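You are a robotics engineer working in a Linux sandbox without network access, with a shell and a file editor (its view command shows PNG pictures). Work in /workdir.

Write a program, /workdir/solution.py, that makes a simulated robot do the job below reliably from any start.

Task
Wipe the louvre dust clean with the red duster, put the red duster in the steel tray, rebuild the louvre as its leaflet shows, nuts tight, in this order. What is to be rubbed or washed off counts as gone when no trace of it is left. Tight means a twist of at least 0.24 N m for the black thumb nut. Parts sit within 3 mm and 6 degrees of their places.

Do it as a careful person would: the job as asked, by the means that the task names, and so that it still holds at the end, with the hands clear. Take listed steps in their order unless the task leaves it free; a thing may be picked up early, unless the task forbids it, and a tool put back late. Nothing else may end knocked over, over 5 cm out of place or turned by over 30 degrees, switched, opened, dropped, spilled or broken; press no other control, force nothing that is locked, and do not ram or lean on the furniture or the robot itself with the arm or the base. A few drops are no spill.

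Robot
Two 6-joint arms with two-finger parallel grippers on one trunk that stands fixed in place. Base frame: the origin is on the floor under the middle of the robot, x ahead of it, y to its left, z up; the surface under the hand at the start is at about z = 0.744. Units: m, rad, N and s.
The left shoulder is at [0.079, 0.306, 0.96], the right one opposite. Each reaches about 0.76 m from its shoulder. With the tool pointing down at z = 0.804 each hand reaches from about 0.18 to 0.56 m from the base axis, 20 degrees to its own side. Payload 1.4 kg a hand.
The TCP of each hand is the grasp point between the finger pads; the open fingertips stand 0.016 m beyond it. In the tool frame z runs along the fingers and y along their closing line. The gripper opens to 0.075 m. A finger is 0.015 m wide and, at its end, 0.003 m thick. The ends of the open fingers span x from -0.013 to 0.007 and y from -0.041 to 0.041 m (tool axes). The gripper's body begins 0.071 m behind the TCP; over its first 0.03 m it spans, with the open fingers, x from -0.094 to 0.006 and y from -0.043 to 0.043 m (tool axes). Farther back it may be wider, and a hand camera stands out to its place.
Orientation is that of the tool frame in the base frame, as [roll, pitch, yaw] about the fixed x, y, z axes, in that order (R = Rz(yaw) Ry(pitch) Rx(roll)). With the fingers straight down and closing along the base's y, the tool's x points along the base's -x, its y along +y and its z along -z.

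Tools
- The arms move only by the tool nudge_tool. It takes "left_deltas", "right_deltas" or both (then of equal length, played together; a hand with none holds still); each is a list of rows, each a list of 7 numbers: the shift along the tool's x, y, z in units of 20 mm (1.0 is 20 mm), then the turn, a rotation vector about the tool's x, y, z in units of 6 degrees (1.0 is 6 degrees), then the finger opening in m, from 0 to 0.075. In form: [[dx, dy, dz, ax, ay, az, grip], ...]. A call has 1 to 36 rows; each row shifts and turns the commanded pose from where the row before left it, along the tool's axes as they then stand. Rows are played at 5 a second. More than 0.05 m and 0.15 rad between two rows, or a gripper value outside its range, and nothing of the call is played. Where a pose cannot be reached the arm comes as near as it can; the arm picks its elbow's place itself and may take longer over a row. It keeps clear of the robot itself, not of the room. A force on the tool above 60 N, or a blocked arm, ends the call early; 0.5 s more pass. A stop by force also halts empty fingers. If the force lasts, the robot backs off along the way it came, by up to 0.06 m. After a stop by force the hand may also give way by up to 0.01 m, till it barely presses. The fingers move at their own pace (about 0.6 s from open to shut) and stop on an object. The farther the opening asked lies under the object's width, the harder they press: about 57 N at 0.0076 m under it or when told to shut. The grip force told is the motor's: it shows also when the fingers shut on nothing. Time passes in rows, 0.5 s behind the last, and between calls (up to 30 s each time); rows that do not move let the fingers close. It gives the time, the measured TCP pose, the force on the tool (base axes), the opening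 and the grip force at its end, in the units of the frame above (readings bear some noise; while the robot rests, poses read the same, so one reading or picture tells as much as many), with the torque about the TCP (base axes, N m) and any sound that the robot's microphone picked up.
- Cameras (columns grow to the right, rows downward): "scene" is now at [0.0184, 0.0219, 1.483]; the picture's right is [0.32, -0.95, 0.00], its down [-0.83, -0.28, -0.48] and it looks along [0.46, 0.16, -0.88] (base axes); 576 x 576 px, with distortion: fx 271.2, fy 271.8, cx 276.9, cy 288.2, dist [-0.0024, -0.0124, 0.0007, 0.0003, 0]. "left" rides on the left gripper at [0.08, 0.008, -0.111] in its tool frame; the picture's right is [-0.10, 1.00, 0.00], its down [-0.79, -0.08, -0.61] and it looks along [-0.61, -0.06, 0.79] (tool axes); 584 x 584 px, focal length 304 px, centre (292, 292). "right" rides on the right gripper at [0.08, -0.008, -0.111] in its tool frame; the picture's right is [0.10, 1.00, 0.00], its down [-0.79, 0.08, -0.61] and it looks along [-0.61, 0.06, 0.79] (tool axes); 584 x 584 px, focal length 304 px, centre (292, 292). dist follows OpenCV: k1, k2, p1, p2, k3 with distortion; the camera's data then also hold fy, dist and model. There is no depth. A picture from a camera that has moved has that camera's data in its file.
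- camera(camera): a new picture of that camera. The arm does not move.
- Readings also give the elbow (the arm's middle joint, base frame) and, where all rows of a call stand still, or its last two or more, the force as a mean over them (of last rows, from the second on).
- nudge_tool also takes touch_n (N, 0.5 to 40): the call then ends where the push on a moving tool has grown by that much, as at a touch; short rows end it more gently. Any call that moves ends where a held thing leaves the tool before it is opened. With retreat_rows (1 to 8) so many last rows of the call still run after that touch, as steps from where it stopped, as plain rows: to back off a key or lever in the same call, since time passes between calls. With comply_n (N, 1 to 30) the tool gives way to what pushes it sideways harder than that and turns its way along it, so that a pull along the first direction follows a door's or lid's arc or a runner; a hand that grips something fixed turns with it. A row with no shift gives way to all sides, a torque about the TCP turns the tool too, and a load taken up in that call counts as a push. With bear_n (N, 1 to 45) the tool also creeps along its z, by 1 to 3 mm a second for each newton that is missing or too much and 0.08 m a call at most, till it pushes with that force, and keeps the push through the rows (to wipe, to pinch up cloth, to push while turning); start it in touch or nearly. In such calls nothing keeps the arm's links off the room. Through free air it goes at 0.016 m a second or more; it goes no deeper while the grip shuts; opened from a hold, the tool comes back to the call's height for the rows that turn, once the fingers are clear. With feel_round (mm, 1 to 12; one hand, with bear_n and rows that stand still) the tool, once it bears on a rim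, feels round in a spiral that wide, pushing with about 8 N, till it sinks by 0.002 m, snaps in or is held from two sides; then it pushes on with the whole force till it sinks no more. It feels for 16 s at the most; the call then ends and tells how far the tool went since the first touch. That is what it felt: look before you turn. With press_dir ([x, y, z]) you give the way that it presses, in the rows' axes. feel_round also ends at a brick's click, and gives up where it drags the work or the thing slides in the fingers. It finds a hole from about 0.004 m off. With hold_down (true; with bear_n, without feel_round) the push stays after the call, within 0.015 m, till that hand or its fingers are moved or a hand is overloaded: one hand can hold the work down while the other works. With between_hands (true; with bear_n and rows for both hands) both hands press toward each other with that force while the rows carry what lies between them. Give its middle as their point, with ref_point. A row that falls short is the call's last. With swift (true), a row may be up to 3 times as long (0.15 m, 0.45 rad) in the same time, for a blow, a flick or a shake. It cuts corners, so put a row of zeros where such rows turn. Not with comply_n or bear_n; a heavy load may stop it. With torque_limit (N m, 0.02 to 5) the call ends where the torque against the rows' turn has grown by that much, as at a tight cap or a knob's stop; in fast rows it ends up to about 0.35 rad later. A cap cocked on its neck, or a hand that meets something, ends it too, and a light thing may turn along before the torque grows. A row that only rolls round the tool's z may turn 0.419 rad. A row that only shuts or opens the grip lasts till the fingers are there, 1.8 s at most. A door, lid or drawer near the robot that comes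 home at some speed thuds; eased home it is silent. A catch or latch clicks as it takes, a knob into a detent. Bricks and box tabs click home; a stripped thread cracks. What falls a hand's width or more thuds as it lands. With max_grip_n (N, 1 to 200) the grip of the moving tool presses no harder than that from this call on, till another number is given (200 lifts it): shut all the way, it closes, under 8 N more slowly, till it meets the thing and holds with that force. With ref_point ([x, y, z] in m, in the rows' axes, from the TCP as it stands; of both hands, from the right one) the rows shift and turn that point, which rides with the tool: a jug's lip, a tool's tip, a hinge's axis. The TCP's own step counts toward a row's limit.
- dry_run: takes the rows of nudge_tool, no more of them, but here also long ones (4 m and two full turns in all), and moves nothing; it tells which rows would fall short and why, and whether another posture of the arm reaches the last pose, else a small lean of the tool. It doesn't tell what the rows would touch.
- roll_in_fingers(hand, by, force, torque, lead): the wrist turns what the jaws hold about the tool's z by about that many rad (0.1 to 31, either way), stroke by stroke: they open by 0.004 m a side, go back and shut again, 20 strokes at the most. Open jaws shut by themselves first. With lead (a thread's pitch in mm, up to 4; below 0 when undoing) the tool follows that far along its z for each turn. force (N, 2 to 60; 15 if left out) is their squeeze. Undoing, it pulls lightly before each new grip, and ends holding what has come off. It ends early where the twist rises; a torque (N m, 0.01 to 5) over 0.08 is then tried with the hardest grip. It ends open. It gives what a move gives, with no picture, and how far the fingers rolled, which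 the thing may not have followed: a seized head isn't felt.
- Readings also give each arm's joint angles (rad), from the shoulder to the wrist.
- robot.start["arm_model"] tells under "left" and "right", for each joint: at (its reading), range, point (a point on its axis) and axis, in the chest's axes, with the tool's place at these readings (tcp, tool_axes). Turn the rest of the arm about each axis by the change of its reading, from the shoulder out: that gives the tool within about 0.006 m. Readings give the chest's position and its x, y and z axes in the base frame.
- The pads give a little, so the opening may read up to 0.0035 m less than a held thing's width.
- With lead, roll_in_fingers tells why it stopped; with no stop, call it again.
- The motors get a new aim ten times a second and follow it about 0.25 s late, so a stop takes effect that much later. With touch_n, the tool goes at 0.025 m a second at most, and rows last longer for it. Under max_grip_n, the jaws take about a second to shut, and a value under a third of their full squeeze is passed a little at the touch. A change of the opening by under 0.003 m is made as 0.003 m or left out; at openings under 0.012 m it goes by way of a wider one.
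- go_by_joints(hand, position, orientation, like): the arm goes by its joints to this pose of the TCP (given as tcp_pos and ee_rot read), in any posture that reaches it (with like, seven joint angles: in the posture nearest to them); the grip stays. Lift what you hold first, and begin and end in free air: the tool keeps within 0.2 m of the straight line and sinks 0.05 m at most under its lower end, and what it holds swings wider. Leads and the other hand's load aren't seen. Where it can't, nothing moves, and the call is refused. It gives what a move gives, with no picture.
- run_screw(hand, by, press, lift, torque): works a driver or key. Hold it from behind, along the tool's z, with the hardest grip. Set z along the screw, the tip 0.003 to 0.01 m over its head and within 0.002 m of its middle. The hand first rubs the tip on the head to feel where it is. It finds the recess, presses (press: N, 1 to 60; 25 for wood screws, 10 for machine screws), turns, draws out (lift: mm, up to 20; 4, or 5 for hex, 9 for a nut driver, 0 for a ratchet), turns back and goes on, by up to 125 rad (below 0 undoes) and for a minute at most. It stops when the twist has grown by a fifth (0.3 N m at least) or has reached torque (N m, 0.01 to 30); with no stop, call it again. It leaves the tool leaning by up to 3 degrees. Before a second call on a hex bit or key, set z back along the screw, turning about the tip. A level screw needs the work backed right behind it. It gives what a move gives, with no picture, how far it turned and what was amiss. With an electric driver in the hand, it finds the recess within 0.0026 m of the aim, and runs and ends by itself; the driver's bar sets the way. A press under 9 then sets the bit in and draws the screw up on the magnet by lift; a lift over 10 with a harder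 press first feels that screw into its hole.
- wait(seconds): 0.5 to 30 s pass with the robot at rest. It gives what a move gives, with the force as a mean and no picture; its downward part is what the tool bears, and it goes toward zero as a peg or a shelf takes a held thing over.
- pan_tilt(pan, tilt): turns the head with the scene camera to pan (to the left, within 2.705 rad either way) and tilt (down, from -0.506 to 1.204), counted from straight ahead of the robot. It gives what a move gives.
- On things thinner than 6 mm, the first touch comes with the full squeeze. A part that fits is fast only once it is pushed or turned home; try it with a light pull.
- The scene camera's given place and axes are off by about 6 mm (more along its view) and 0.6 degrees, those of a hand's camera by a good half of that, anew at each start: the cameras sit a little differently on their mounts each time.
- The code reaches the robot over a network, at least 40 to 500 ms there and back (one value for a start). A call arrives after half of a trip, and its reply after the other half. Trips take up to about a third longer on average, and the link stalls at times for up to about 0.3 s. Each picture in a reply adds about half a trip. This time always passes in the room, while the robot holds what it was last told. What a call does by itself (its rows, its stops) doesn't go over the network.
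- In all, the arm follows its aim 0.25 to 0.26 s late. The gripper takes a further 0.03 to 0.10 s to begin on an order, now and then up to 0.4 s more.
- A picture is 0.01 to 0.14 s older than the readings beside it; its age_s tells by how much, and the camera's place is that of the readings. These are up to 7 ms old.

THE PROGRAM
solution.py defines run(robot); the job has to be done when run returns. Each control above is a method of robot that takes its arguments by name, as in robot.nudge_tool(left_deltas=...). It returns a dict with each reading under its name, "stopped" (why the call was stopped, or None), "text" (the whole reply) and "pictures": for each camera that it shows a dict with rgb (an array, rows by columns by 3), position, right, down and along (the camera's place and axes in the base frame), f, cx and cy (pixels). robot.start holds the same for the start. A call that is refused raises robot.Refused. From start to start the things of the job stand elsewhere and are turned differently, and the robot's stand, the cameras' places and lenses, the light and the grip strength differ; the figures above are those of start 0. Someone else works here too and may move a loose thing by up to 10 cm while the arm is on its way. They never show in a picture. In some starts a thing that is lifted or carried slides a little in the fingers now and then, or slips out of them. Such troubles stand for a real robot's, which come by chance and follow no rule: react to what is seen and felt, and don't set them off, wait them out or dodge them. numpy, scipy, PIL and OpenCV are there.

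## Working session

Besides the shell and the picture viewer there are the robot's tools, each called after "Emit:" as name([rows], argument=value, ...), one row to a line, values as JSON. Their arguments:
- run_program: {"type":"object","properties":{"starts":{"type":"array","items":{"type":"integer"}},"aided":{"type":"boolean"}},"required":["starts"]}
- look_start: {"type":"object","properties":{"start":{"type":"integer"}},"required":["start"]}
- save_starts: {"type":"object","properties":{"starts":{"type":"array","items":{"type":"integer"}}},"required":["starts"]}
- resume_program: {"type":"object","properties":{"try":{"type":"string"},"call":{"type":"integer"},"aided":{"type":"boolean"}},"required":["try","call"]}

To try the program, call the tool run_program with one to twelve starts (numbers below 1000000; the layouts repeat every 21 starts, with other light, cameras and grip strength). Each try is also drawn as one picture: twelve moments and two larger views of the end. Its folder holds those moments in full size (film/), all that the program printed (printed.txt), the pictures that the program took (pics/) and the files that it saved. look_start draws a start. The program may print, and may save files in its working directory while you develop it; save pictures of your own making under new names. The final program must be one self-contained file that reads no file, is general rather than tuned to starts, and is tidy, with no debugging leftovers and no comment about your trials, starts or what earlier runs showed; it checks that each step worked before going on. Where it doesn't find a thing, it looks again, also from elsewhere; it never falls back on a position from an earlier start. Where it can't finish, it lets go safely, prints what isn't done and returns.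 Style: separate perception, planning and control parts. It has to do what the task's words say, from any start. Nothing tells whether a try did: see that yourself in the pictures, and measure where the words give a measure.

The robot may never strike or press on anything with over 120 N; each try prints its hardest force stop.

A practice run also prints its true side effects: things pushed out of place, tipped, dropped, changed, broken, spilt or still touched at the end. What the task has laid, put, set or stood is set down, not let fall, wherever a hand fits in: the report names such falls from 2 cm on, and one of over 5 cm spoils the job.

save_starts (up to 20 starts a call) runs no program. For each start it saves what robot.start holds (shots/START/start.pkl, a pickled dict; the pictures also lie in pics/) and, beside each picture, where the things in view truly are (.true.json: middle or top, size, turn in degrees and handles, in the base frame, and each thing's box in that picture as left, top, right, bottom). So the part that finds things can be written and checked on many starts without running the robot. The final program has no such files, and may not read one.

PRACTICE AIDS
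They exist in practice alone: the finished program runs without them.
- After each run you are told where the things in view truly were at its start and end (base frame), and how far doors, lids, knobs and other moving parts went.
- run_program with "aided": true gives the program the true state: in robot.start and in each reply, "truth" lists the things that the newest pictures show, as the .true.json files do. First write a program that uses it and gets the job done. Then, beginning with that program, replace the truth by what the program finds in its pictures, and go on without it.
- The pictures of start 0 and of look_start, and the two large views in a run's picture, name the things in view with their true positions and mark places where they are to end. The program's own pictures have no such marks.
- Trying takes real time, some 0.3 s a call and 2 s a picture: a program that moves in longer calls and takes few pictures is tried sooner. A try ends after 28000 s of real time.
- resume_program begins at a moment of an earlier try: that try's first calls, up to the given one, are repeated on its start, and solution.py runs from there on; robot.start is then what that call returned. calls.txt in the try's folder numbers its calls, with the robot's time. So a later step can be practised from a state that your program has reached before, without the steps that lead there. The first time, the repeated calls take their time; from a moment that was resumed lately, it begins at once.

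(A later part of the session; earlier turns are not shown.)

```bash
cd /workdir; cat src/50_* src/60_*
```

```text
# ======================================================================================================
# Perception: finding things
# ======================================================================================================

BARE_FRAME = np.array([(u, v, 0) for u in range(-60, 61, 10) for v in (-158, -150, 150, 158)]
                      + [(u, v, 0) for u in (107, 113) for v in range(-150, 151, 10)]) * MM
BARE_TABLE = np.array([(u, v, -36) for u in (-135, -40, 0, 40, 225) for v in range(-110, 111, 10)]) * MM
WORK_AREA = (-0.22, 0.64, -0.72, 0.72)


def find_frame(picture):
    """The frame's pose in the base frame from a scene picture, or None."""
    view = TopView(picture, 0.744 - TABLE, (0.1, 0.8, -0.6, 0.8), 0.005)
    whiteness = picture.rgb.min(2)
    whiteness = np.clip(whiteness / np.percentile(view.read(whiteness)[view.seen], 95), 0, 1)
    rails = [(-103, -75, -165, 165), (75, 119, -165, 165), (-103, 158, -165, -132), (-103, 158, 132, 165)]
    places = view.matches(whiteness, rails, [(-130, 185, -190, 190)], span(45, 3) * DEG, 0.1, (20, 20), 4)
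    fits = [Fit(picture, FRAME, place, spread((0.6, 0.6, 2), (6, 6, 10))) for place in places]
    best = max(fits, key=lambda fit: fit.matched, default=None)
    return best.place if best and best.matched > 0.6 * best.total else None


def white_in(picture, screens):
    """The colour of the frame's top in this picture, or None if too little of it shows."""
    points = BARE_FRAME[picture.shows(BARE_FRAME, screens)]
    if len(points) < 12:
        return None
    colours = picture.read(picture.raw, picture.project(points))
    white = np.median(colours[colours.sum(1) >= np.median(colours.sum(1))], 0)
    return white / white.mean() if 60 < white.max() < 248 else None


def opened(mask, cells):
    return cv2.morphologyEx(mask.astype(np.uint8), cv2.MORPH_OPEN, np.ones((cells, cells), np.uint8)) > 0


def closed(mask, cells):
    return cv2.morphologyEx(mask.astype(np.uint8), cv2.MORPH_CLOSE, np.ones((cells, cells), np.uint8)) > 0


def largest_patch(mask):
    labels, count = ndimage.label(mask)
    return labels == np.bincount(labels[mask]).argmax() if count else mask


def find_furniture(picture):
    """The table's extent, and blocks for the leaflet that leans on it behind the frame."""
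    view = TopView(picture, TABLE, WORK_AREA, 0.004)
    hue = cv2.GaussianBlur(view.read(hue_of(picture)), (0, 0), 1)
    own_hue = np.median(picture.read(hue_of(picture), picture.project(BARE_TABLE[picture.shows(BARE_TABLE, FRAME_BLOCKS)])), 0)
    green = norm(hue - own_hue) < 0.42 * norm(own_hue)
    cells = view.points[opened(green & (view.points[..., 0] > -0.1), 5)]
    table = np.array([-0.16, np.percentile(cells[:, 0], 99.9), *np.percentile(cells[:, 1], [0.05, 99.95])])
    light = picture.tone("light")
    return table, find_leaflet(picture, light > 1.25 * np.median(view.read(light)[green]), max(table[1], 0.4))


def find_leaflet(picture, bright, far_edge):
    """A block for the leaflet, in a list that is empty if no leaflet is seen."""
    view = TopView(picture, TABLE, (0.19, far_edge, -0.6, 0.6), 0.008)
    feet = view.matches(bright, [(0, 140, -215, 215)], [(-40, 140, -270, 270)], span(30, 3) * DEG, 0.25, (60, 60), 2)
    fits = [Fit(picture, LEAFLET, foot @ LEAFLET_LEAN, spread((0.2, 2, 2), (10, 15, 1)), foot) for foot in feet]
    return [Box(fit.place @ pose([0.15, 0, 0.004]), (0.31, 0.445, 0.2)) for fit in sorted(fits, key=lambda fit: -fit.matched)[:1]]


class Search:
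    """How one kind of part is looked for: by its colour in a top view first, then by its edges."""

    def __init__(self, part, colour, least, level, count, step, border, yaws, leans=(0,)):
        self.part, self.colour, self.least, self.level, self.count = part, colour, least, level * MM, count
        self.step, self.yaws, self.leans = step * MM, yaws * DEG, leans
        length, width = part.size[:2] / 2 / MM
        self.inside = [(-length, length, -width, width)]
        self.around = [(-length - border, length + border, -width - border, width + border)]
        self.apart = (1.6 * length, max(1.6 * width, 12))

    def overlap(self, place, other):
        return (np.abs(place_of(inv(place) @ other)[:2]) < np.array(self.apart) * MM).all()

    def rough_places(self, picture, area):
        view = TopView(picture, self.level, area, 4 * self.step)
        if not view.seen.any():
            return []
        cells, reach = view.points[view.seen][:, :2], self.part.size[0] / 4 + 0.01
        low, high = np.maximum(cells.min(0) - reach, area[::2]), np.minimum(cells.max(0) + reach, area[1::2])
        view = TopView(picture, self.level, np.c_[low, high].ravel(), self.step, FRAME_BLOCKS)
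        return view.matches(picture.tone(self.colour), self.inside, self.around, self.yaws, self.least, self.apart, self.count + 4)

    def fit(self, picture, place):
        """The part fitted near a rough place. In a close view a long part has to show an end."""
        fit = Fit(picture, self.part, place, spread((0.1, 0.1, 1.2), (2 + 25 * self.part.size[0], 2 + self.step / MM / 2, 1)))
        if self.part is NUT or fit.share < 0.25 or norm(picture.eye - place_of(place)) > 0.5:
            return fit
        results = []
        for lean in self.leans:
            doubt = spread((len(self.leans) / 2, 0.1, 0.5), (0.5, 1.5, 0.7))
            place = Fit(picture, self.part, fit.place @ pose(rotation=rot_about(0, lean * DEG)), doubt).place
            place, plainness = by_ends(picture, self.part, place, self.part.tones + ["off table"], self.part.size[0] / 5)
            results.append((Fit(picture, self.part, place, doubt / 4), plainness))
        fit, plainness = max(results, key=lambda result: result[0].share + result[1])
        return fit if plainness > 0.5 else None

    def fits(self, picture, area):
        """All such parts within an area, the plainest first."""
        fits, found = filter(None, (self.fit(picture, place) for place in self.rough_places(picture, area))), []
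        for fit in sorted(filter(self.holds, fits), key=lambda fit: -fit.matched):
            if not any(self.overlap(other.place, fit.place) for other in found):
                found.append(fit)
        return found[:self.count]

    def holds(self, fit):
        """Whether a fit shows enough of the part's edges, its colour all along it and the table round it."""
        if fit.seen < 0.35 * fit.total or fit.share < 0.5:
            return False
        if not len(self.part.stand):
            ring = along_edges(ring_of(rectangle(*self.around[0])), 3 * MM)[0] - self.part.size[2] * UP
            green = fit.picture.share_of("table", apply(fit.place, ring))
            if green is not None and green < 0.4:
                return False
        points = apply(fit.place, self.part.top())
        shares = [fit.picture.share_of(self.colour, piece) for piece in np.split(points, 4)]
        shares = [share for share in shares if share is not None]
        return len(shares) > 1 and np.mean(shares) > self.least and min(shares) > 0.25 * np.mean(shares)


SEARCHES = {search.part: search for search in (
    Search(STRIP, "blue", 0.3, level=-18, count=2, step=4, border=14, yaws=span(40, 2)),
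    Search(VANE, "beige", 0.1, level=-2.5, count=9, step=2, border=6, yaws=span(30, 1.5), leans=(0, -18, 18)),
    Search(BAR, "grey", 0.25, level=-20, count=1, step=3, border=22, yaws=90 + span(60, 2)),
    Search(NUT, "black", 0.25, level=-23, count=4, step=2, border=12, yaws=np.zeros(1)))}


def find_tray(picture, area):
    """The tray's pose, or None. Of all that has its size, it alone is smooth inside, or else holds the duster."""
    view = TopView(picture, TABLE + 0.012, area, 0.004)
    length, width = TRAY.size[:2] / 2 / MM
    roughness = norm(np.dstack(np.gradient(np.log(cv2.GaussianBlur(view.read(picture.tone("light")), (0, 0), 0.7) + 10))))
    roughness[ndimage.binary_dilation(view.read(picture.tone("red")) > 0.5, iterations=2)] = 0
    for place in view.matches(picture.tone("steel") + 0.7 * picture.tone("red"), [(-length, length, -width, width)],
                              [(-length - 16, length + 16, -width - 16, width + 16)], span(88, 4) * DEG, 0.3, (100, 100), 4):
        floor = (np.abs(apply(inv(place), view.points)[..., :2]) < 0.3 * TRAY.size[:2]).all(-1)
        steel = picture.share_of("steel", view.points[TRAY.box(place).distance(view.points) < 0.001])
        if view.seen[floor].sum() * view.step ** 2 > 0.22 * TRAY.size[:2].prod() and np.median(roughness[floor & view.seen]) < 0.04 and steel and steel > 0.15:
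            return raised(place, TABLE + TRAY.size[2] - view.z)
    return None


def find_duster(picture, area):
    """The points of the table that the duster covers and how far each lies from its hem, or None."""
    view = TopView(picture, TABLE + 0.015, area, 0.004)
    red = largest_patch(closed(opened((view.read(picture.tone("red")) > 0.5) & view.seen, 3), 5))
    if red.sum() * view.step ** 2 < 0.004:
        return None
    return view.points[red], ndimage.distance_transform_edt(ndimage.binary_fill_holes(red))[red] * view.step


BAND = np.stack(grid(np.arange(123, 151, 1.5), np.arange(-102, 103, 1.5), [0]), -1) * MM
BAND = BAND[np.abs(BAND[:, 1]) < 0.085 + 0.7 * (BAND[:, 0] - 0.119)]


def dust_in(picture):
    """For each point of the blue band: whether it is seen steeply enough to judge it, and whether it is dusty."""
    pixels = picture.project(BAND)
    near_duster = cv2.dilate(opened(picture.tone("red") > 0.3, 3).astype(np.float32), np.ones((15, 15)))
    steep = picture.eye[2] > 0.6 * norm(picture.eye - BAND)
    seen = picture.shows(BAND) & steep & (picture.read(near_duster, pixels) == 0)
    if seen.sum() < 60:
        return seen & False, seen & False
    tan = picture.read(cv2.GaussianBlur(-hue_of(picture).sum(2), (0, 0), 1.5), pixels)
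    return seen, seen & (tan > min(np.percentile(tan[seen], 40) + 0.2, -0.12))


class Thing:
    """A part and where it was last seen."""

    def __init__(self, part, place, fitted=False):
        self.part, self.place, self.fitted = part, place, fitted
        self.stand = [] if self.on_frame else part.stand_under(place)

    def box(self, margin=0.0):
        return self.part.box(self.place, margin)

    def moved(self, way):
        return Thing(self.part, shifted(self.place, way))

    @property
    def on_frame(self):
        u, v, z = place_of(self.place)
        return self.part in SEARCHES and -0.11 < u < 0.16 and abs(v) < 0.165 and z > -0.008

    def is_same_as(self, other):
        search = SEARCHES.get(self.part)
        return search is None or search.count == 1 or search.overlap(self.place, other.place)


class Cloth(Thing):
    def __init__(self, points, hem_distances):
        super().__init__(DUSTER, pose([*points.mean(0)[:2], TABLE + DUSTER.size[2]]))
        self.points, self.hem_distances = points, hem_distances

    def moved(self, way):
        return Cloth(self.points + way, self.hem_distances)

    def lies_in(self, tray):
        local = apply(inv(tray.place), self.points)[:, :2]
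        return (np.abs(local) < TRAY.size[:2] / 2 + 0.008).all(1).mean() > 0.85 and norm(local.mean(0)) < 0.035


def upright(part, place):
    """The pose that a leaning part takes when it is set upright."""
    foot = apply(place, [-0.7 * part.size[2] * UP])[0]
    return flat_pose(foot[0], foot[1], place[2, 3], yaw_of(place))


def things_in(picture, part, area):
    if part is DUSTER:
        cloth = find_duster(picture, area)
        return [] if cloth is None else [Cloth(*cloth)]
    if part is TRAY:
        place = find_tray(picture, area)
        return [] if place is None else [Thing(TRAY, place)]
    return [Thing(part, upright(part, fit.place)) for fit in SEARCHES[part].fits(picture, area)]


def ends_of(part, place):
    return apply(place, np.outer([-0.5, 0.5], [part.size[0], 0, 0]))


def fit_to_views(pictures, part, place, doubt, **options):
    """One pose that suits several pictures, and the share of the part's edges that they show there."""
    for picture in pictures:
        fit = Fit(picture, part, place, doubt, **options)
        place, doubt = fit.place, np.linalg.inv(np.linalg.inv(doubt) + fit.information / 4) + spread(0.05, 0.15)
    fits = [Fit(picture, part, place, spread((0.3, 0.1, 0.1), 0.3), **options) for picture in pictures]
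    return place, np.mean([fit.share if fit.seen > 0.15 * fit.total else 0.3 for fit in fits])


def seated_place(pictures, part, goal, misfits, tones, screens):
    """Where a part is seen that should be in its seat, or None. Either end may have missed by one of the misfits."""
    sunk = [Box(raised(block.middle, block.half[2] - 0.005), 2 * block.half) for block in FRAME_BLOCKS]
    results = []
    for near, far in itertools.product(np.vstack([np.zeros(3), *misfits]), repeat=2):
        if min(near[2], far[2]) > 0.015:
            continue
        _, yaw, pitch = (far - near) / part.size[0]
        missed = near.any() or far.any()
        place = goal @ pose((near + far) / 2, rot_about(2, yaw) @ rot_about(1, -pitch))
        doubt = spread((0.5, min(0.003 / part.size[0] / DEG, 1), 0.25 + 0.5 * missed), (0.7 + 2 * missed, 0.5 + missed, 2))
        place, share = fit_to_views(pictures, part, place, doubt, screens=sunk + screens, tones=tones)
        results.append((share - 0.06 * missed, place))
    share, place = max(results, key=lambda result: result[0])
    coloured = part is not STRIP or any((picture.share_of("blue", apply(place, part.top())) or 0) > 0.2 for picture in pictures)
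    return place if share > 0.3 and coloured else None


def held_place(picture, part, place, pads, tones, reach):
    """Where a part is seen in the fingers, or None. It may have slid, and a wide part shows if it has pivoted too."""
    results = []
    for pitch in (0, 4, -4, 8, -8):
        doubt = spread((0.3, 1.5 if pitch else 0.7, 0.1), (2.5 if part is NUT else 0.8, 0.4, 0.7))
        fit, plainness = Fit(picture, part, pads @ pose(rotation=rot_about(1, pitch * DEG)) @ inv(pads) @ place, doubt, tones=tones), 1
        if part is not NUT:
            guess, plainness = by_ends(picture, part, fit.place, tones, reach)
            fit = Fit(picture, part, guess, doubt / 2, tones=tones)
        results.append((fit.share + 0.3 * plainness - 0.04 * abs(pitch), fit))
        if results[0][1].share > 0.7 or part is not STRIP:
            break
    fit = max(results, key=lambda result: result[0])[1]
    return fit.place if fit.share > 0.5 else None


# ======================================================================================================
# Planning: what stands in the room, and how to keep clear of it
# ======================================================================================================


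class Room:
    """All that a hand must not run into, as blocks."""

    BODY_MARGIN = 0.006
    WRIST_RADIUS = 0.045

    def __init__(self, base):
        self.platform = Box(base @ pose([0.036, 0, 0.882]), (0.24, 0.83, 0.05))
        self.table = np.array([-0.15, 0.3, -0.4, 0.4])
        self.leaflet, self.idle_arm, self.things, self.bare_stands, self.held = [], [], [], [], None

    def all_of(self, part, fitted=False):
        return [thing for thing in self.things if thing.part is part and thing.fitted == fitted]

    def tall_blocks(self, without=()):
        """The leaflet, the robot itself, and the walls, which may begin right behind the table and to its left."""
        walls = [Box.between(-2, 2, self.table[3] + 0.01, 2, -1, 2), Box.between(self.table[1] + 0.01, 2, -2, 2, -1, 2)]
        return walls + self.leaflet + [self.platform] + [block for block in self.idle_arm if block not in without]

    def blocks(self, without=()):
        return self.tall_blocks(without) + self.low_blocks(without)

    def low_blocks(self, without=()):
        loose = [thing.box() for thing in self.things if thing not in without and thing is not self.held]
        return FRAME_BLOCKS + STUD_BLOCKS + FRAME_FEET + loose + [box for _, box in self.bare_stands] + [box for thing in self.things for box in thing.stand]

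    def all_but(self, part):
        """Blocks for all on the table that is known not to be a loose part of this kind."""
        others = [thing for thing in self.things if (thing.part is not part or thing.fitted) and thing.part is not DUSTER]
        stands = [box for thing in others if thing.part is not part for box in thing.stand]
        stands += [box for owner, box in self.bare_stands if owner is not part]
        return FRAME_BLOCKS + STUD_BLOCKS + FRAME_FEET + self.leaflet + stands + [thing.box(0.002) for thing in others]

    def area_round(self, point, reach):
        return np.clip(np.repeat(point[:2], 2) + reach * np.array([-1, 1, -1, 1]), np.repeat(self.table[::2], 2), np.repeat(self.table[1::2], 2))

    @staticmethod
    def distance(points, blocks, limit=0.07):
        """For each row of points, how near it comes to a block; nothing counts beyond the limit."""
        nearest = np.full(len(points), limit)
        middles = points.mean(1)
        sizes = norm(points - middles[:, None]).max(1)
        for block in blocks:
            near = block.distance(middles) < sizes + nearest
            if near.any():
                nearest[near] = np.minimum(nearest[near], block.distance(points[near]).min(1))
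        return nearest

    def clearance(self, tools, opening, without=(), load=None, table=True):
        """How far the hand, and the points of a load in tool axes, stay from everything at each pose."""
        fingers, body = Hand.skin(opening)
        fingers, body = apply(tools, fingers if load is None else np.vstack([fingers, load])), apply(tools, body)
        blocks = self.blocks(without)
        wrist = apply(tools, [Kinematics.TOOL_TO_WRIST, (-0.044, 0, -0.24)])
        gaps = [self.distance(fingers, blocks), self.distance(body, blocks) - self.BODY_MARGIN,
                self.distance(wrist, self.tall_blocks(without), 0.12) - self.WRIST_RADIUS, body[..., 2].min(1) - TABLE - self.BODY_MARGIN]
        return np.min(gaps + [fingers[..., 2].min(1) - TABLE] * table, 0)


def eased(count):
    return (1 - np.cos(np.pi * np.arange(1, count + 1) / count)) / 2


def route(room, calibration, start, goal, opening, load=None):
    """Joint angles from start to goal, arched as little as keeps the hand clear; and how clear it stays."""
    shares = np.linspace(0, 1, 41)
    straight = start + np.outer(shares, goal - start)
    arch = np.sin(np.pi * shares)[:, None] ** 0.8
    best = None
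    for lift, draw in ((0, 0), (0.08, 0), (0.16, 0), (0.16, 0.12), (0.3, 0.1), (0.3, 0.3), (0.45, 0.15), (0.5, 0.45), (0.7, 0.5)):
        path = straight + arch * [0, -lift, draw, lift - draw, 0, 0]
        path = np.clip(path, Kinematics.LOW + 0.02, Kinematics.HIGH - 0.02)
        tools = calibration.tool(path)
        gaps = room.clearance(tools, opening, load=load)
        travel = np.r_[0, np.cumsum(norm(np.diff(place_of(tools), axis=0)))]
        wanted = np.minimum(0.025, np.minimum(gaps[0] + 0.15 * travel, gaps[-1] + 0.15 * (travel[-1] - travel)))
        lack = (wanted - gaps).max()
        if best is None or lack < best[0] - 0.001:
            best = lack, path, gaps.min()
        if lack < 0.002:
            break
    return best[1:]


def parking_place(room, calibration):
    """The hand drawn in beside its shoulder, swung as far outward as the room allows."""
    kinematics = calibration.kinematics
    swings = kinematics.side * np.arange(90, -21, -10) * DEG
    tools = pose(kinematics.root + np.c_[0.24 * np.cos(swings), 0.24 * np.sin(swings), np.full(len(swings), 0.03)],
                 tool_axes(swings, 5 * DEG))
    joints = kinematics.inverse(tools)
    gaps = np.minimum.accumulate(room.clearance(calibration.tool(joints), Hand.OPEN)[::-1])[::-1]
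    return joints[np.argmax(gaps >= min(0.04, gaps.max()))]


def viewpoint(room, calibration, now, points, yaw=None, nearest=0.13, gap=0.03, load=None):
    """Joint angles from which the camera sees the points steeply and large; and a cost, infinite if there are none."""
    points = np.atleast_2d(points)
    middle = points.mean(0)
    outward = middle - place_of(calibration.root)
    heading = np.arctan2(outward[1], outward[0])
    yaws, tilts, distances, leads = grid(heading + span(105, 15) * DEG, np.arange(0, 46, 9) * DEG,
                                         nearest * 1.2 ** np.arange(7), np.array([8, 16, 24]) * DEG)
    axes = tool_axes(yaws, tilts)
    rays = (axes @ np.c_[-np.sin(leads), 0 * leads, np.cos(leads)][..., None])[..., 0]
    tools = pose(middle - rays * distances[:, None] - axes @ place_of(calibration.mount), axes)
    joints = calibration.rough_joints(tools)
    seen = apply(inv(tools @ calibration.mount), points)
    seen = seen[..., :2] / np.maximum(seen[..., 2:], 1e-3)
    missed = ((np.abs(seen[..., 0]) > 0.88) | (seen[..., 1] < -0.88) | (seen[..., 1] > -0.17)).mean(1)
    costs = 1.5 * (tilts + leads) ** 2 + 1.5 * np.log(distances / nearest) + 8 * missed + 0.15 * norm(joints - now)
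    costs += 0.2 * np.abs(yaws - heading) if yaw is None else np.abs(wrap(yaws - yaw))
    costs[(calibration.kinematics.slack(joints) < 0.08) | (norm(place_of(tools)[:, :2] - place_of(calibration.root)[:2]) < 0.17)] = np.inf
    for batch in np.array_split(np.argsort(costs)[:np.isfinite(costs).sum()], 12):
        clear = batch[room.clearance(tools[batch], Hand.OPEN, load=load) > gap] if len(batch) else batch
        if len(clear):
            return joints[clear[0]], costs[clear[0]]
    return None, np.inf
```

```bash
cd /workdir; sed -n 180,216p src/20_*; sed -n 1,65p src/30_*; cat src/65_*
```

```text
    FINGER_BLOCKS = [np.array([(-12, 0, 9), (-1.2, 0, 18), (6, 0, 16), (6, 3, 16), (-1.2, 3, 18), (-12, 3, 9),
                               (6, 0, -11), (6, 7.6, -11), (-29, 0, -11), (-29, 6, -11)]) * MM,
                     np.array([(6, 0, -11), (6, 7.6, -11), (-29, 0, -11), (-29, 6, -11), (6, 0, -53), (6, 25.5, -53),
                               (-70, 0, -53), (-70, 25.5, -53), (6, 0, -71), (6, 10, -71), (-80, 10, -71)]) * MM]
    BODY = Box.between(-0.094, 0.006, -0.052, 0.052, -0.101, -0.071)
    MOTOR = Box.between(-0.079, -0.009, -0.035, 0.035, -0.20, -0.101)
    CAMERA = Box(pose([0.08, 0, -0.111], rot_about(1, -37.7 * DEG)), (0.044, 0.044, 0.026))
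    TIP = 18 * MM
    OPEN = 0.075

    @classmethod
    def fingers(cls, points, opening):
        return [(points + [0, opening / 2, 0]) * [1, side, 1] for side in (-1, 1)]

    @classmethod
    def finger_shape(cls, opening):
        first, second = cls.fingers(cls.FINGER_EDGE, opening)
        edges = list(zip(first[:-1], first[1:])) + list(zip(second[1:], second[:-1]))
        return Shape(["dark"], edges, 2.5 * MM)

    @classmethod
    def blocks_in_view(cls, opening):
        fingers = [points for block in cls.FINGER_BLOCKS for points in cls.fingers(block, opening)]
        slider = Box.between(-0.06, 0.006, -opening / 2 - 0.026, opening / 2 + 0.026, -0.066, -0.055)
        neck = Box.between(-0.079, -0.009, -0.035, 0.035, -0.15, -0.101)
        return fingers + [box.corners() for box in (slider, cls.BODY, neck)]

    @classmethod
    def skin(cls, opening):
        """Points on the hand's edges, dense at the fingertips."""
        tip, root = cls.FINGER_BLOCKS
        lines = [(tip[a], tip[b]) for a, b in ((0, 8), (5, 9), (2, 6), (3, 7))]
        finger = np.vstack([tip, along_edges(lines, 5 * MM)[0], root[4:],
                            along_edges([(root[a], root[a + 4]) for a in range(4)], 12 * MM)[0]])
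        boxes = [apply(box.middle, np.array(list(itertools.product((-1, 0, 1), (-1, 0, 1), (-1, 1)))) * box.half)
                 for box in (cls.BODY, cls.MOTOR, cls.CAMERA)]
        return np.vstack(cls.fingers(finger, opening)), np.vstack(boxes)


# ======================================================================================================
# Perception: pictures, and shapes fitted to them
# ======================================================================================================


class Picture:
    """A picture without distortion, its camera's pose, and the pixels that the robot itself covers."""

    def __init__(self, data):
        self.focal = np.array([data["f"], data.get("fy", data["f"])])
        self.centre = np.array([data["cx"], data["cy"]]) - 0.5
        self.raw = np.asarray(data["rgb"], np.float32)
        self.blind = np.zeros(self.raw.shape[:2], np.uint8)
        if data.get("dist") is not None:
            lens = np.array([[self.focal[0], 0, self.centre[0]], [0, self.focal[1], self.centre[1]], [0, 0, 1]])
            self.raw = cv2.undistort(self.raw, lens, np.asarray(data["dist"], float))
            self.blind[self.raw.max(2) == 0] = 1
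        axes = Rotation.from_matrix(np.c_[data["right"], data["down"], data["along"]]).as_matrix()
        self.told = self.camera = pose(data["position"], axes)
        self.balance(np.ones(3))

    def balance(self, white):
        self.rgb = cv2.GaussianBlur(self.raw * (white.mean() / white).astype(np.float32), (0, 0), 0.6)
        self.tones = {}

    def tone(self, name):
        if name not in self.tones:
            self.tones.update({name: TONES[name](*cv2.split(self.rgb))} if name in TONES else colours_of(self))
        return self.tones[name]

    def share_of(self, colour, points):
        """How much of a colour there is at those of the points that show; None if few of them do."""
        seen = self.shows(points)
        return self.read(self.tone(colour), self.project(points[seen])).mean() if seen.mean() > 0.3 else None

    @property
    def eye(self):
        return place_of(self.camera)

    def in_camera(self, points):
        return (points - self.eye) @ self.camera[:3, :3]

    def project(self, points):
        local = self.in_camera(points)
        return local[..., :2] / np.maximum(local[..., 2:], 1e-3) * self.focal + self.centre

    def on_level(self, pixels, z):
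        rays = np.c_[(pixels - self.centre) / self.focal, np.ones(len(pixels))] @ self.camera[:3, :3].T
        return self.eye + rays * ((z - self.eye[2]) / np.minimum(rays[:, 2:], -1e-3))

    def normals(self, points, tangents):
        way = self.project(points + tangents * 1e-4) - self.project(points)
        return way[..., ::-1] * [1, -1] / (norm(way)[..., None] + 1e-12)

    @staticmethod
    def read(image, pixels, outside=0):
        flat = np.clip(pixels, -9, 9999).astype(np.float32).reshape(len(pixels), -1, 2)
        values = cv2.remap(image, flat, None, cv2.INTER_LINEAR, borderValue=outside)
        return values.reshape(pixels.shape[:-1] + image.shape[2:])

    def cover(self, blocks, margin):
        """Marks the pixels behind convex blocks, each given by its corners."""
        for corners in blocks:


# ======================================================================================================
# Planning: how to hold a part
# ======================================================================================================


class Grip:
    """How one kind of part may be held: how far from its middle, with how much room, how hard, at what roll and depth.

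    The hand may roll aside to reach farther: a little for a part that goes straight to its seat, more for one that
    is only put down elsewhere. A tall part then squares up between the pads, a wide one stays as it lies.
    """

    PAD = np.array([-0.5, 0, 11]) * MM
    TILTS = np.arange(-20, 41, 5) * DEG

    def __init__(self, part, offsets, room, force, ways, rough_ways=(), turns=2):
        self.part, self.force, self.depth = part, force, ways[0][1] * MM
        self.ways, self.rough_ways = (sorted({(side * roll * DEG, depth * MM) for roll, depth in pairs for side in (-1, 1)})
                                      for pairs in (ways, [*ways, *rough_ways]))
        self.opening, self.squares_up = part.size[1] + room * MM, part.size[2] > part.size[1]
        self.turns = pose(rotation=rot_about(2, np.arange(turns) * 2 * np.pi / turns))
        self.offsets, self.tilts = grid(np.array(offsets) * MM, self.TILTS)
        self.costs = 2 * (self.tilts - 8 * DEG) ** 2 + 4 * np.maximum(-self.tilts, 0) + np.abs(self.offsets - self.offsets[0]) / 0.04

    def between_pads(self, place, opening):
        """The part's pose in tool axes once the pads have shut on it. The opening tells how far it has squared up."""
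        width, height = self.part.size[1:]
        along, roll = place[:3, 0] * [1, 0, 1] / np.hypot(place[0, 0], place[2, 0]), place[1, 2]
        if self.squares_up:
            roll = np.sign(roll) * np.clip((opening - width) / (0.8 * height), 0, abs(roll))
        up = np.sign(place[1, 1]) * np.cross(along, (0, 1, 0)) * np.sqrt(1 - roll ** 2) + (0, roll, 0)
        return pose([place[0, 3], roll * height / 2, place[2, 3]], np.c_[along, np.cross(up, along), up])

    def holds(self, roll=0.0, depth=None):
        """The tool's poses in the part's axes."""
        axes = tool_axes(0.0, self.tilts, roll)
        tips = np.vstack(Hand.fingers(Hand.FINGER_BLOCKS[0], self.part.size[1]))
        position = np.outer(self.offsets, [-1, 0, 0]) - axes @ self.PAD
        position[:, 2] = -(depth or self.depth) - (axes @ tips.T)[:, 2].min(1)
        return pose(position, axes)


GRIPS = {grip.part: grip for grip in (
    Grip(VANE, offsets=(28, 15, 0, -15, -30), room=18, force=200, ways=[(0, 21)]),
    Grip(BAR, offsets=(70, 98, 42, 122), room=15, force=200, ways=[(0, 13), (9, 13), (18, 14)], rough_ways=[(27, 14), (36, 14)]),
    Grip(STRIP, offsets=(72, 44, 14, 126, 140), room=14, force=200, ways=[(0, 9), (5, 11)], rough_ways=[(0, 6), (11, 13), (17, 16)]),
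    Grip(NUT, offsets=(0,), room=12, force=35, ways=[(0, 11)], turns=24))}
HOVER = 0.06


def hand_costs(room, calibration, tools, opening, without, hover=HOVER):
    """How awkward it is to come down to each tool pose; infinite where it cannot be done."""
    flat, without = tools.reshape(-1, 4, 4), [*without, *room.idle_arm]
    joints = calibration.rough_joints(np.stack([flat, raised(flat, hover)]))
    slack = calibration.kinematics.slack(joints).min(0)
    reached = (slack > 0.03) & (norm(place_of(flat)[:, :2] - place_of(calibration.root)[:2]) > 0.16)
    costs = np.where(reached, 1.5 * soft(-slack, -0.25, 0) ** 2 + 0.2 * joints[0, :, 5] ** 2, np.inf)
    if reached.any():
        gaps = np.min([room.clearance(raised(flat[reached], height), opening, without, table=False)
                       for height in (0, 0.015, hover)], 0)
        costs[reached] += np.where(gaps > 0.0005, 3 * soft(-gaps, -0.007, 0) ** 2, np.inf)
    return costs.reshape(tools.shape[:-2])


class Grasp:
    """The best way for one arm to take a thing so that it can be set down at one of the goals."""

    def __init__(self, room, arm, thing, goals, rough=False):
        self.arm, self.thing, self.grip, self.cost = arm, thing, GRIPS[thing.part], np.inf
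        grip = self.grip
        goals = (np.array(goals)[:, None] @ grip.turns).reshape(-1, 4, 4)
        for roll, depth in grip.rough_ways if rough else grip.ways:
            holds, overhang = grip.holds(roll, depth), max(depth - thing.part.size[2], 0)
            ends = raised(goals[:, None] @ (grip.holds() if grip.squares_up else holds), max(0.003, overhang + 0.0015))
            here = hand_costs(room, arm.calibration, (thing.place @ grip.turns)[:, None] @ holds, grip.opening, [thing])
            there = hand_costs(room, arm.calibration, ends, thing.part.size[1] + 0.008, [thing])
            costs = here.min(0) + there.min(0) + grip.costs + 8 * abs(roll) + 3 * (depth < grip.depth)
            best = costs.argmin()
            if costs[best] < self.cost:
                self.cost, self.hold, self.overhang = costs[best], holds[best], overhang
                self.turn, self.goal = grip.turns[here[:, best].argmin()], goals[there[:, best].argmin()]

    @property
    def tool(self):
        return self.thing.place @ self.turn @ self.hold


def best_grasp(room, arms, things, goals, rough=False):
    """The cheapest grasp of any of the things, with a preference for the arm that is at work."""
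    return min((Grasp(room, arm, thing, goals, rough) for arm in arms for thing in things),
               key=lambda grasp: grasp.cost + 0.8 * grasp.arm.parked)


def free_spots(room, calibrations, room_needed, without=(), most=4):
    """A few bare places on the table, well apart from each other and as handy as can be for all these arms."""
    points = np.stack(grid(np.arange(-0.08, 0.31, 0.02), span(0.54, 0.02), [TABLE]), -1)
    blocks = room.leaflet + room.low_blocks(without) + [Box.between(-0.1, 0.1, -0.15, 0.15, TABLE, 0)]
    points = points[room.distance(points[:, None], blocks, 1.0) > room_needed]
    costs = np.max([np.abs(norm((points - place_of(calibration.root))[:, :2]) - 0.38) for calibration in calibrations], 0)
    spots = []
    for point in points[np.argsort(costs + 0.3 * norm(points))]:
        if len(spots) < most and all(norm(point - spot) > 0.06 for spot in spots):
            spots.append(point)
    return spots


def stopovers(room, arms, part, goals):
    """Places where a part can be put down on its way, and from which a hand gets it to one of the goals."""
    if part is NUT:
        spots = np.array([(-0.129, v, TABLE) for v in (-0.06, 0, 0.06)])
        spots = [*spots[room.distance(spots[:, None], room.low_blocks()) > 0.025]]
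        places = [pose(spot + NUT.size[2] * UP) for spot in spots + free_spots(room, [arm.calibration for arm in arms], 0.035, most=6)]
    else:
        shifts = {STRIP: (0, -0.042, 0.042), BAR: (0,)}.get(part, ())
        places = [flat_pose(u, v, part.size[2], np.pi / 2) for u in (-0.04, 0.04) for v in shifts]
    return [place for place in places if np.isfinite(best_grasp(room, arms, [Thing(part, place)], goals).cost)]


def heading_to(calibration, point):
    outward = point - place_of(calibration.root)
    return np.arctan2(outward[1], outward[0])


def within_reach(calibration, tool):
    """The pose, drawn toward the shoulder as far as it takes to reach it."""
    inward = -rot_about(2, heading_to(calibration, place_of(tool)))[:, 0]
    tools = shifted(tool, np.outer(np.arange(0, 0.2, 0.005), inward))
    return tools[np.argmax(calibration.kinematics.slack(calibration.rough_joints(tools)) > 0.03)]


def lookout(room, calibration, tool, shifts, steeply=False):
    """The first pose, of those shifted (ahead, aside, up) from a tool pose, that the open hand can take."""
    aside = np.cross(UP, np.cross(tool[:3, 1], UP))
    rights = (np.arcsin(-tool[2, 0]) - 8 * DEG) * np.array([1, 0.5, 0] if steeply else [0])
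    tools = np.vstack([shifted(tool @ pose(rotation=rot_about(1, right)), np.array(shifts) * MM @ [np.cross(aside, UP), aside, UP])
                       for right in rights])
    fine = calibration.kinematics.slack(calibration.rough_joints(tools)) > 0.03
    fine &= room.clearance(tools, Hand.OPEN) > 0.012
    return tools[fine.argmax()] if fine.any() else within_reach(calibration, raised(tool, HOVER))


class Turning:
    """The longest stroke in which an arm can turn a nut that sits on its stud."""

    OPENING = 0.04

    def __init__(self, room, arm, nut):
        self.arm, self.place, self.cost = arm, pose(place_of(nut.place)), np.inf
        yaws = heading_to(arm.calibration, place_of(nut.place)) + span(110, 5) * DEG
        holds = raised(GRIPS[NUT].holds(), 0.0015)
        tools = (self.place @ flat_pose(0, 0, 0, yaws))[:, None] @ holds
        free = hand_costs(room, arm.calibration, tools, self.OPENING, [nut] + room.all_of(STRIP, fitted=True)) < 3
        for hold, tilt, column in zip(holds, Grip.TILTS, free.T):
            stroke = yaws[largest_patch(column)]
            stroke = stroke[np.abs(stroke - np.median(stroke)) < 85 * DEG] if len(stroke) else stroke
            cost = 3 / np.ptp(stroke) + 3 * tilt ** 2 + (tilt < 0) if len(stroke) > 6 else np.inf
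            if cost < self.cost:
                self.cost, self.hold, self.first, self.last = cost, hold, stroke[-1], stroke[0]

    def tools(self, yaws):
        return self.place @ flat_pose(0, 0, 0, yaws) @ self.hold


def on_fingertips(points, axes):
    return pose(points - axes @ [0, 0, Hand.TIP], axes)


class Pinch:
    """The best way for an arm to pinch up the duster, as near its middle as it can."""

    OPENING = 0.05

    def __init__(self, room, arm, cloth):
        middle, heading = place_of(cloth.place), heading_to(arm.calibration, place_of(cloth.place))
        inner = cloth.points[cloth.hem_distances >= min(0.018, 0.7 * cloth.hem_distances.max())]
        aims = middle - np.outer(np.arange(0, 0.061, 0.015), rot_about(2, heading)[:, 0])
        spots = inner[norm(inner[:, None, :2] - aims[:, :2]).argmin(0)] * [1, 1, 0] + (TABLE + 0.002) * UP
        index, yaws, tilts = grid(range(len(spots)), heading + span(45, 15) * DEG, np.arange(0, 45, 4) * DEG)
        tools = on_fingertips(spots[index], tool_axes(yaws, tilts))
        under = [tray for tray in room.all_of(TRAY) if norm(place_of(tray.place) - middle) < 0.08]
        costs = hand_costs(room, arm.calibration, tools, self.OPENING, room.all_of(DUSTER) + under)
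        costs += 2 * tilts ** 2 + (norm((spots[index] - middle)[:, :2]) / 0.03) ** 2
        self.arm, self.cloth, self.tool, self.cost = arm, cloth, tools[costs.argmin()], costs.min()


def leaning(room, arm, points, without=()):
    """The tool axes with which the shut fingertips get best to all these points, and their cost."""
    points = np.array(points)
    farthest = points[norm(points - place_of(arm.calibration.root)).argmax()]
    yaws, tilts, spins = grid(heading_to(arm.calibration, farthest) + span(20, 20) * DEG, np.arange(0, 66, 5) * DEG, span(90, 45) * DEG)
    axes = tool_axes(yaws, tilts) @ rot_about(2, spins)
    without = [*without, *room.all_of(DUSTER), *room.all_of(TRAY)]
    costs = hand_costs(room, arm.calibration, on_fingertips(points[:, None], axes), 0.01, without)
    costs = costs.max(0) + 2 * tilts ** 2 + 0.3 * spins ** 2
    return axes[costs.argmin()], costs.min()


def is_free_way(room, thing, way):
    """Whether a nut or the duster can be slid this way over the table."""
    path = np.r_[place_of(thing.place)[:2], TABLE + 0.006] + np.outer(np.linspace(0, 1, 12), way)
    gaps, needed = room.distance(path[:, None], room.blocks([thing])), 0.015 if thing.part is NUT else 0.05
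    return gaps.min() >= min(gaps[0] - 0.001, needed) and gaps[-1] > needed + 0.003


class Drag:
    """How an arm can hook its shut fingers behind a nut, or into the duster, and draw it to where it is handy."""

    def __init__(self, room, arm, thing, is_handy, beyonds=(0.026, 0.02, 0.015)):
        self.arm, self.thing, self.cost = arm, thing, np.inf
        middle = np.r_[place_of(thing.place)[:2], TABLE + (0.007 if thing.part is NUT else 0.001)]
        turns, leans, spins, beyonds = grid(span(90, 15) * DEG, np.arange(0, 66, 4) * DEG, span(90, 45) * DEG, beyonds)
        yaws = heading_to(arm.calibration, middle) + turns
        inward, axes = -rot_about(2, yaws)[:, :, 0], tool_axes(yaws, leans) @ rot_about(2, spins)
        tools = on_fingertips(middle - inward * beyonds[:, None], axes) @ pose([0.003, 0, 0])
        costs = hand_costs(room, arm.calibration, tools, 0, [thing], hover=0.02)
        costs += leans ** 2 + 0.5 * turns ** 2 + 2 * np.cos(spins) ** 2 - 200 * beyonds
        options = []
        for turn, length in itertools.product(np.unique(turns), (0.035, 0.06, 0.09, 0.13, 0.17)):
            way = length * inward[turns == turn][0]
            best = np.flatnonzero((turns == turn) & np.isfinite(costs))
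            if len(best) and is_free_way(room, thing, way):
                ends = costs[best] + hand_costs(room, arm.calibration, shifted(tools[best], way), 0, [thing], hover=0.02)
                options.append((ends.min() + 10 * length, tools[best[ends.argmin()]], way))
        for cost, tool, way in sorted(options, key=lambda option: option[0]):
            if np.isfinite(cost) and is_handy(thing.moved(0.8 * way)):
                self.cost, self.tool, self.way = cost, tool, way * min(1, 0.07 / norm(way))
                break


def best_drag(room, arms, things, is_handy):
    return min((Drag(room, arm, thing, is_handy) for arm in arms for thing in things), key=lambda drag: drag.cost)


def is_out_of_reach(room, arms, nut):
    nearest = min(norm((place_of(nut.place) - place_of(arm.calibration.root))[:2]) for arm in arms)
    return nearest > 0.66 and all(np.isinf(Drag(room, arm, nut, lambda _: True, beyonds=[0.026]).cost) for arm in arms)


def rake_strokes(room, nut, is_handy):
    """Poses for a trim strip that slants down to the table behind a nut, each with the way that draws the nut to hand."""
    strokes, blocks = [], room.blocks([nut] + room.all_of(STRIP))
    for turn in rot_about(2, span(90, 15) * DEG):
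        ways = [way for way in np.outer(np.arange(0.06, 0.23, 0.04), -turn[:, 0]) if is_free_way(room, nut, way)]
        way = next((way for way in ways if is_handy(nut.moved(0.8 * way))), None)
        for pitch in () if way is None else np.array([19, 24, 30]) * DEG:
            end = np.r_[place_of(nut.place)[:2], TABLE] + (0.024 + NUT.size[2] / np.tan(pitch)) * turn[:, 0]
            place = pose(end, turn @ rot_about(1, pitch)) @ pose(STRIP.size * [-0.5, 0, 1])
            if room.distance(apply(shifted(place, np.outer([0, 0.5, 1], way)), STRIP.skin()), blocks).min() > 0.004:
                strokes.append((place, way - 0.012 * turn[:, 0]))
    return strokes
```

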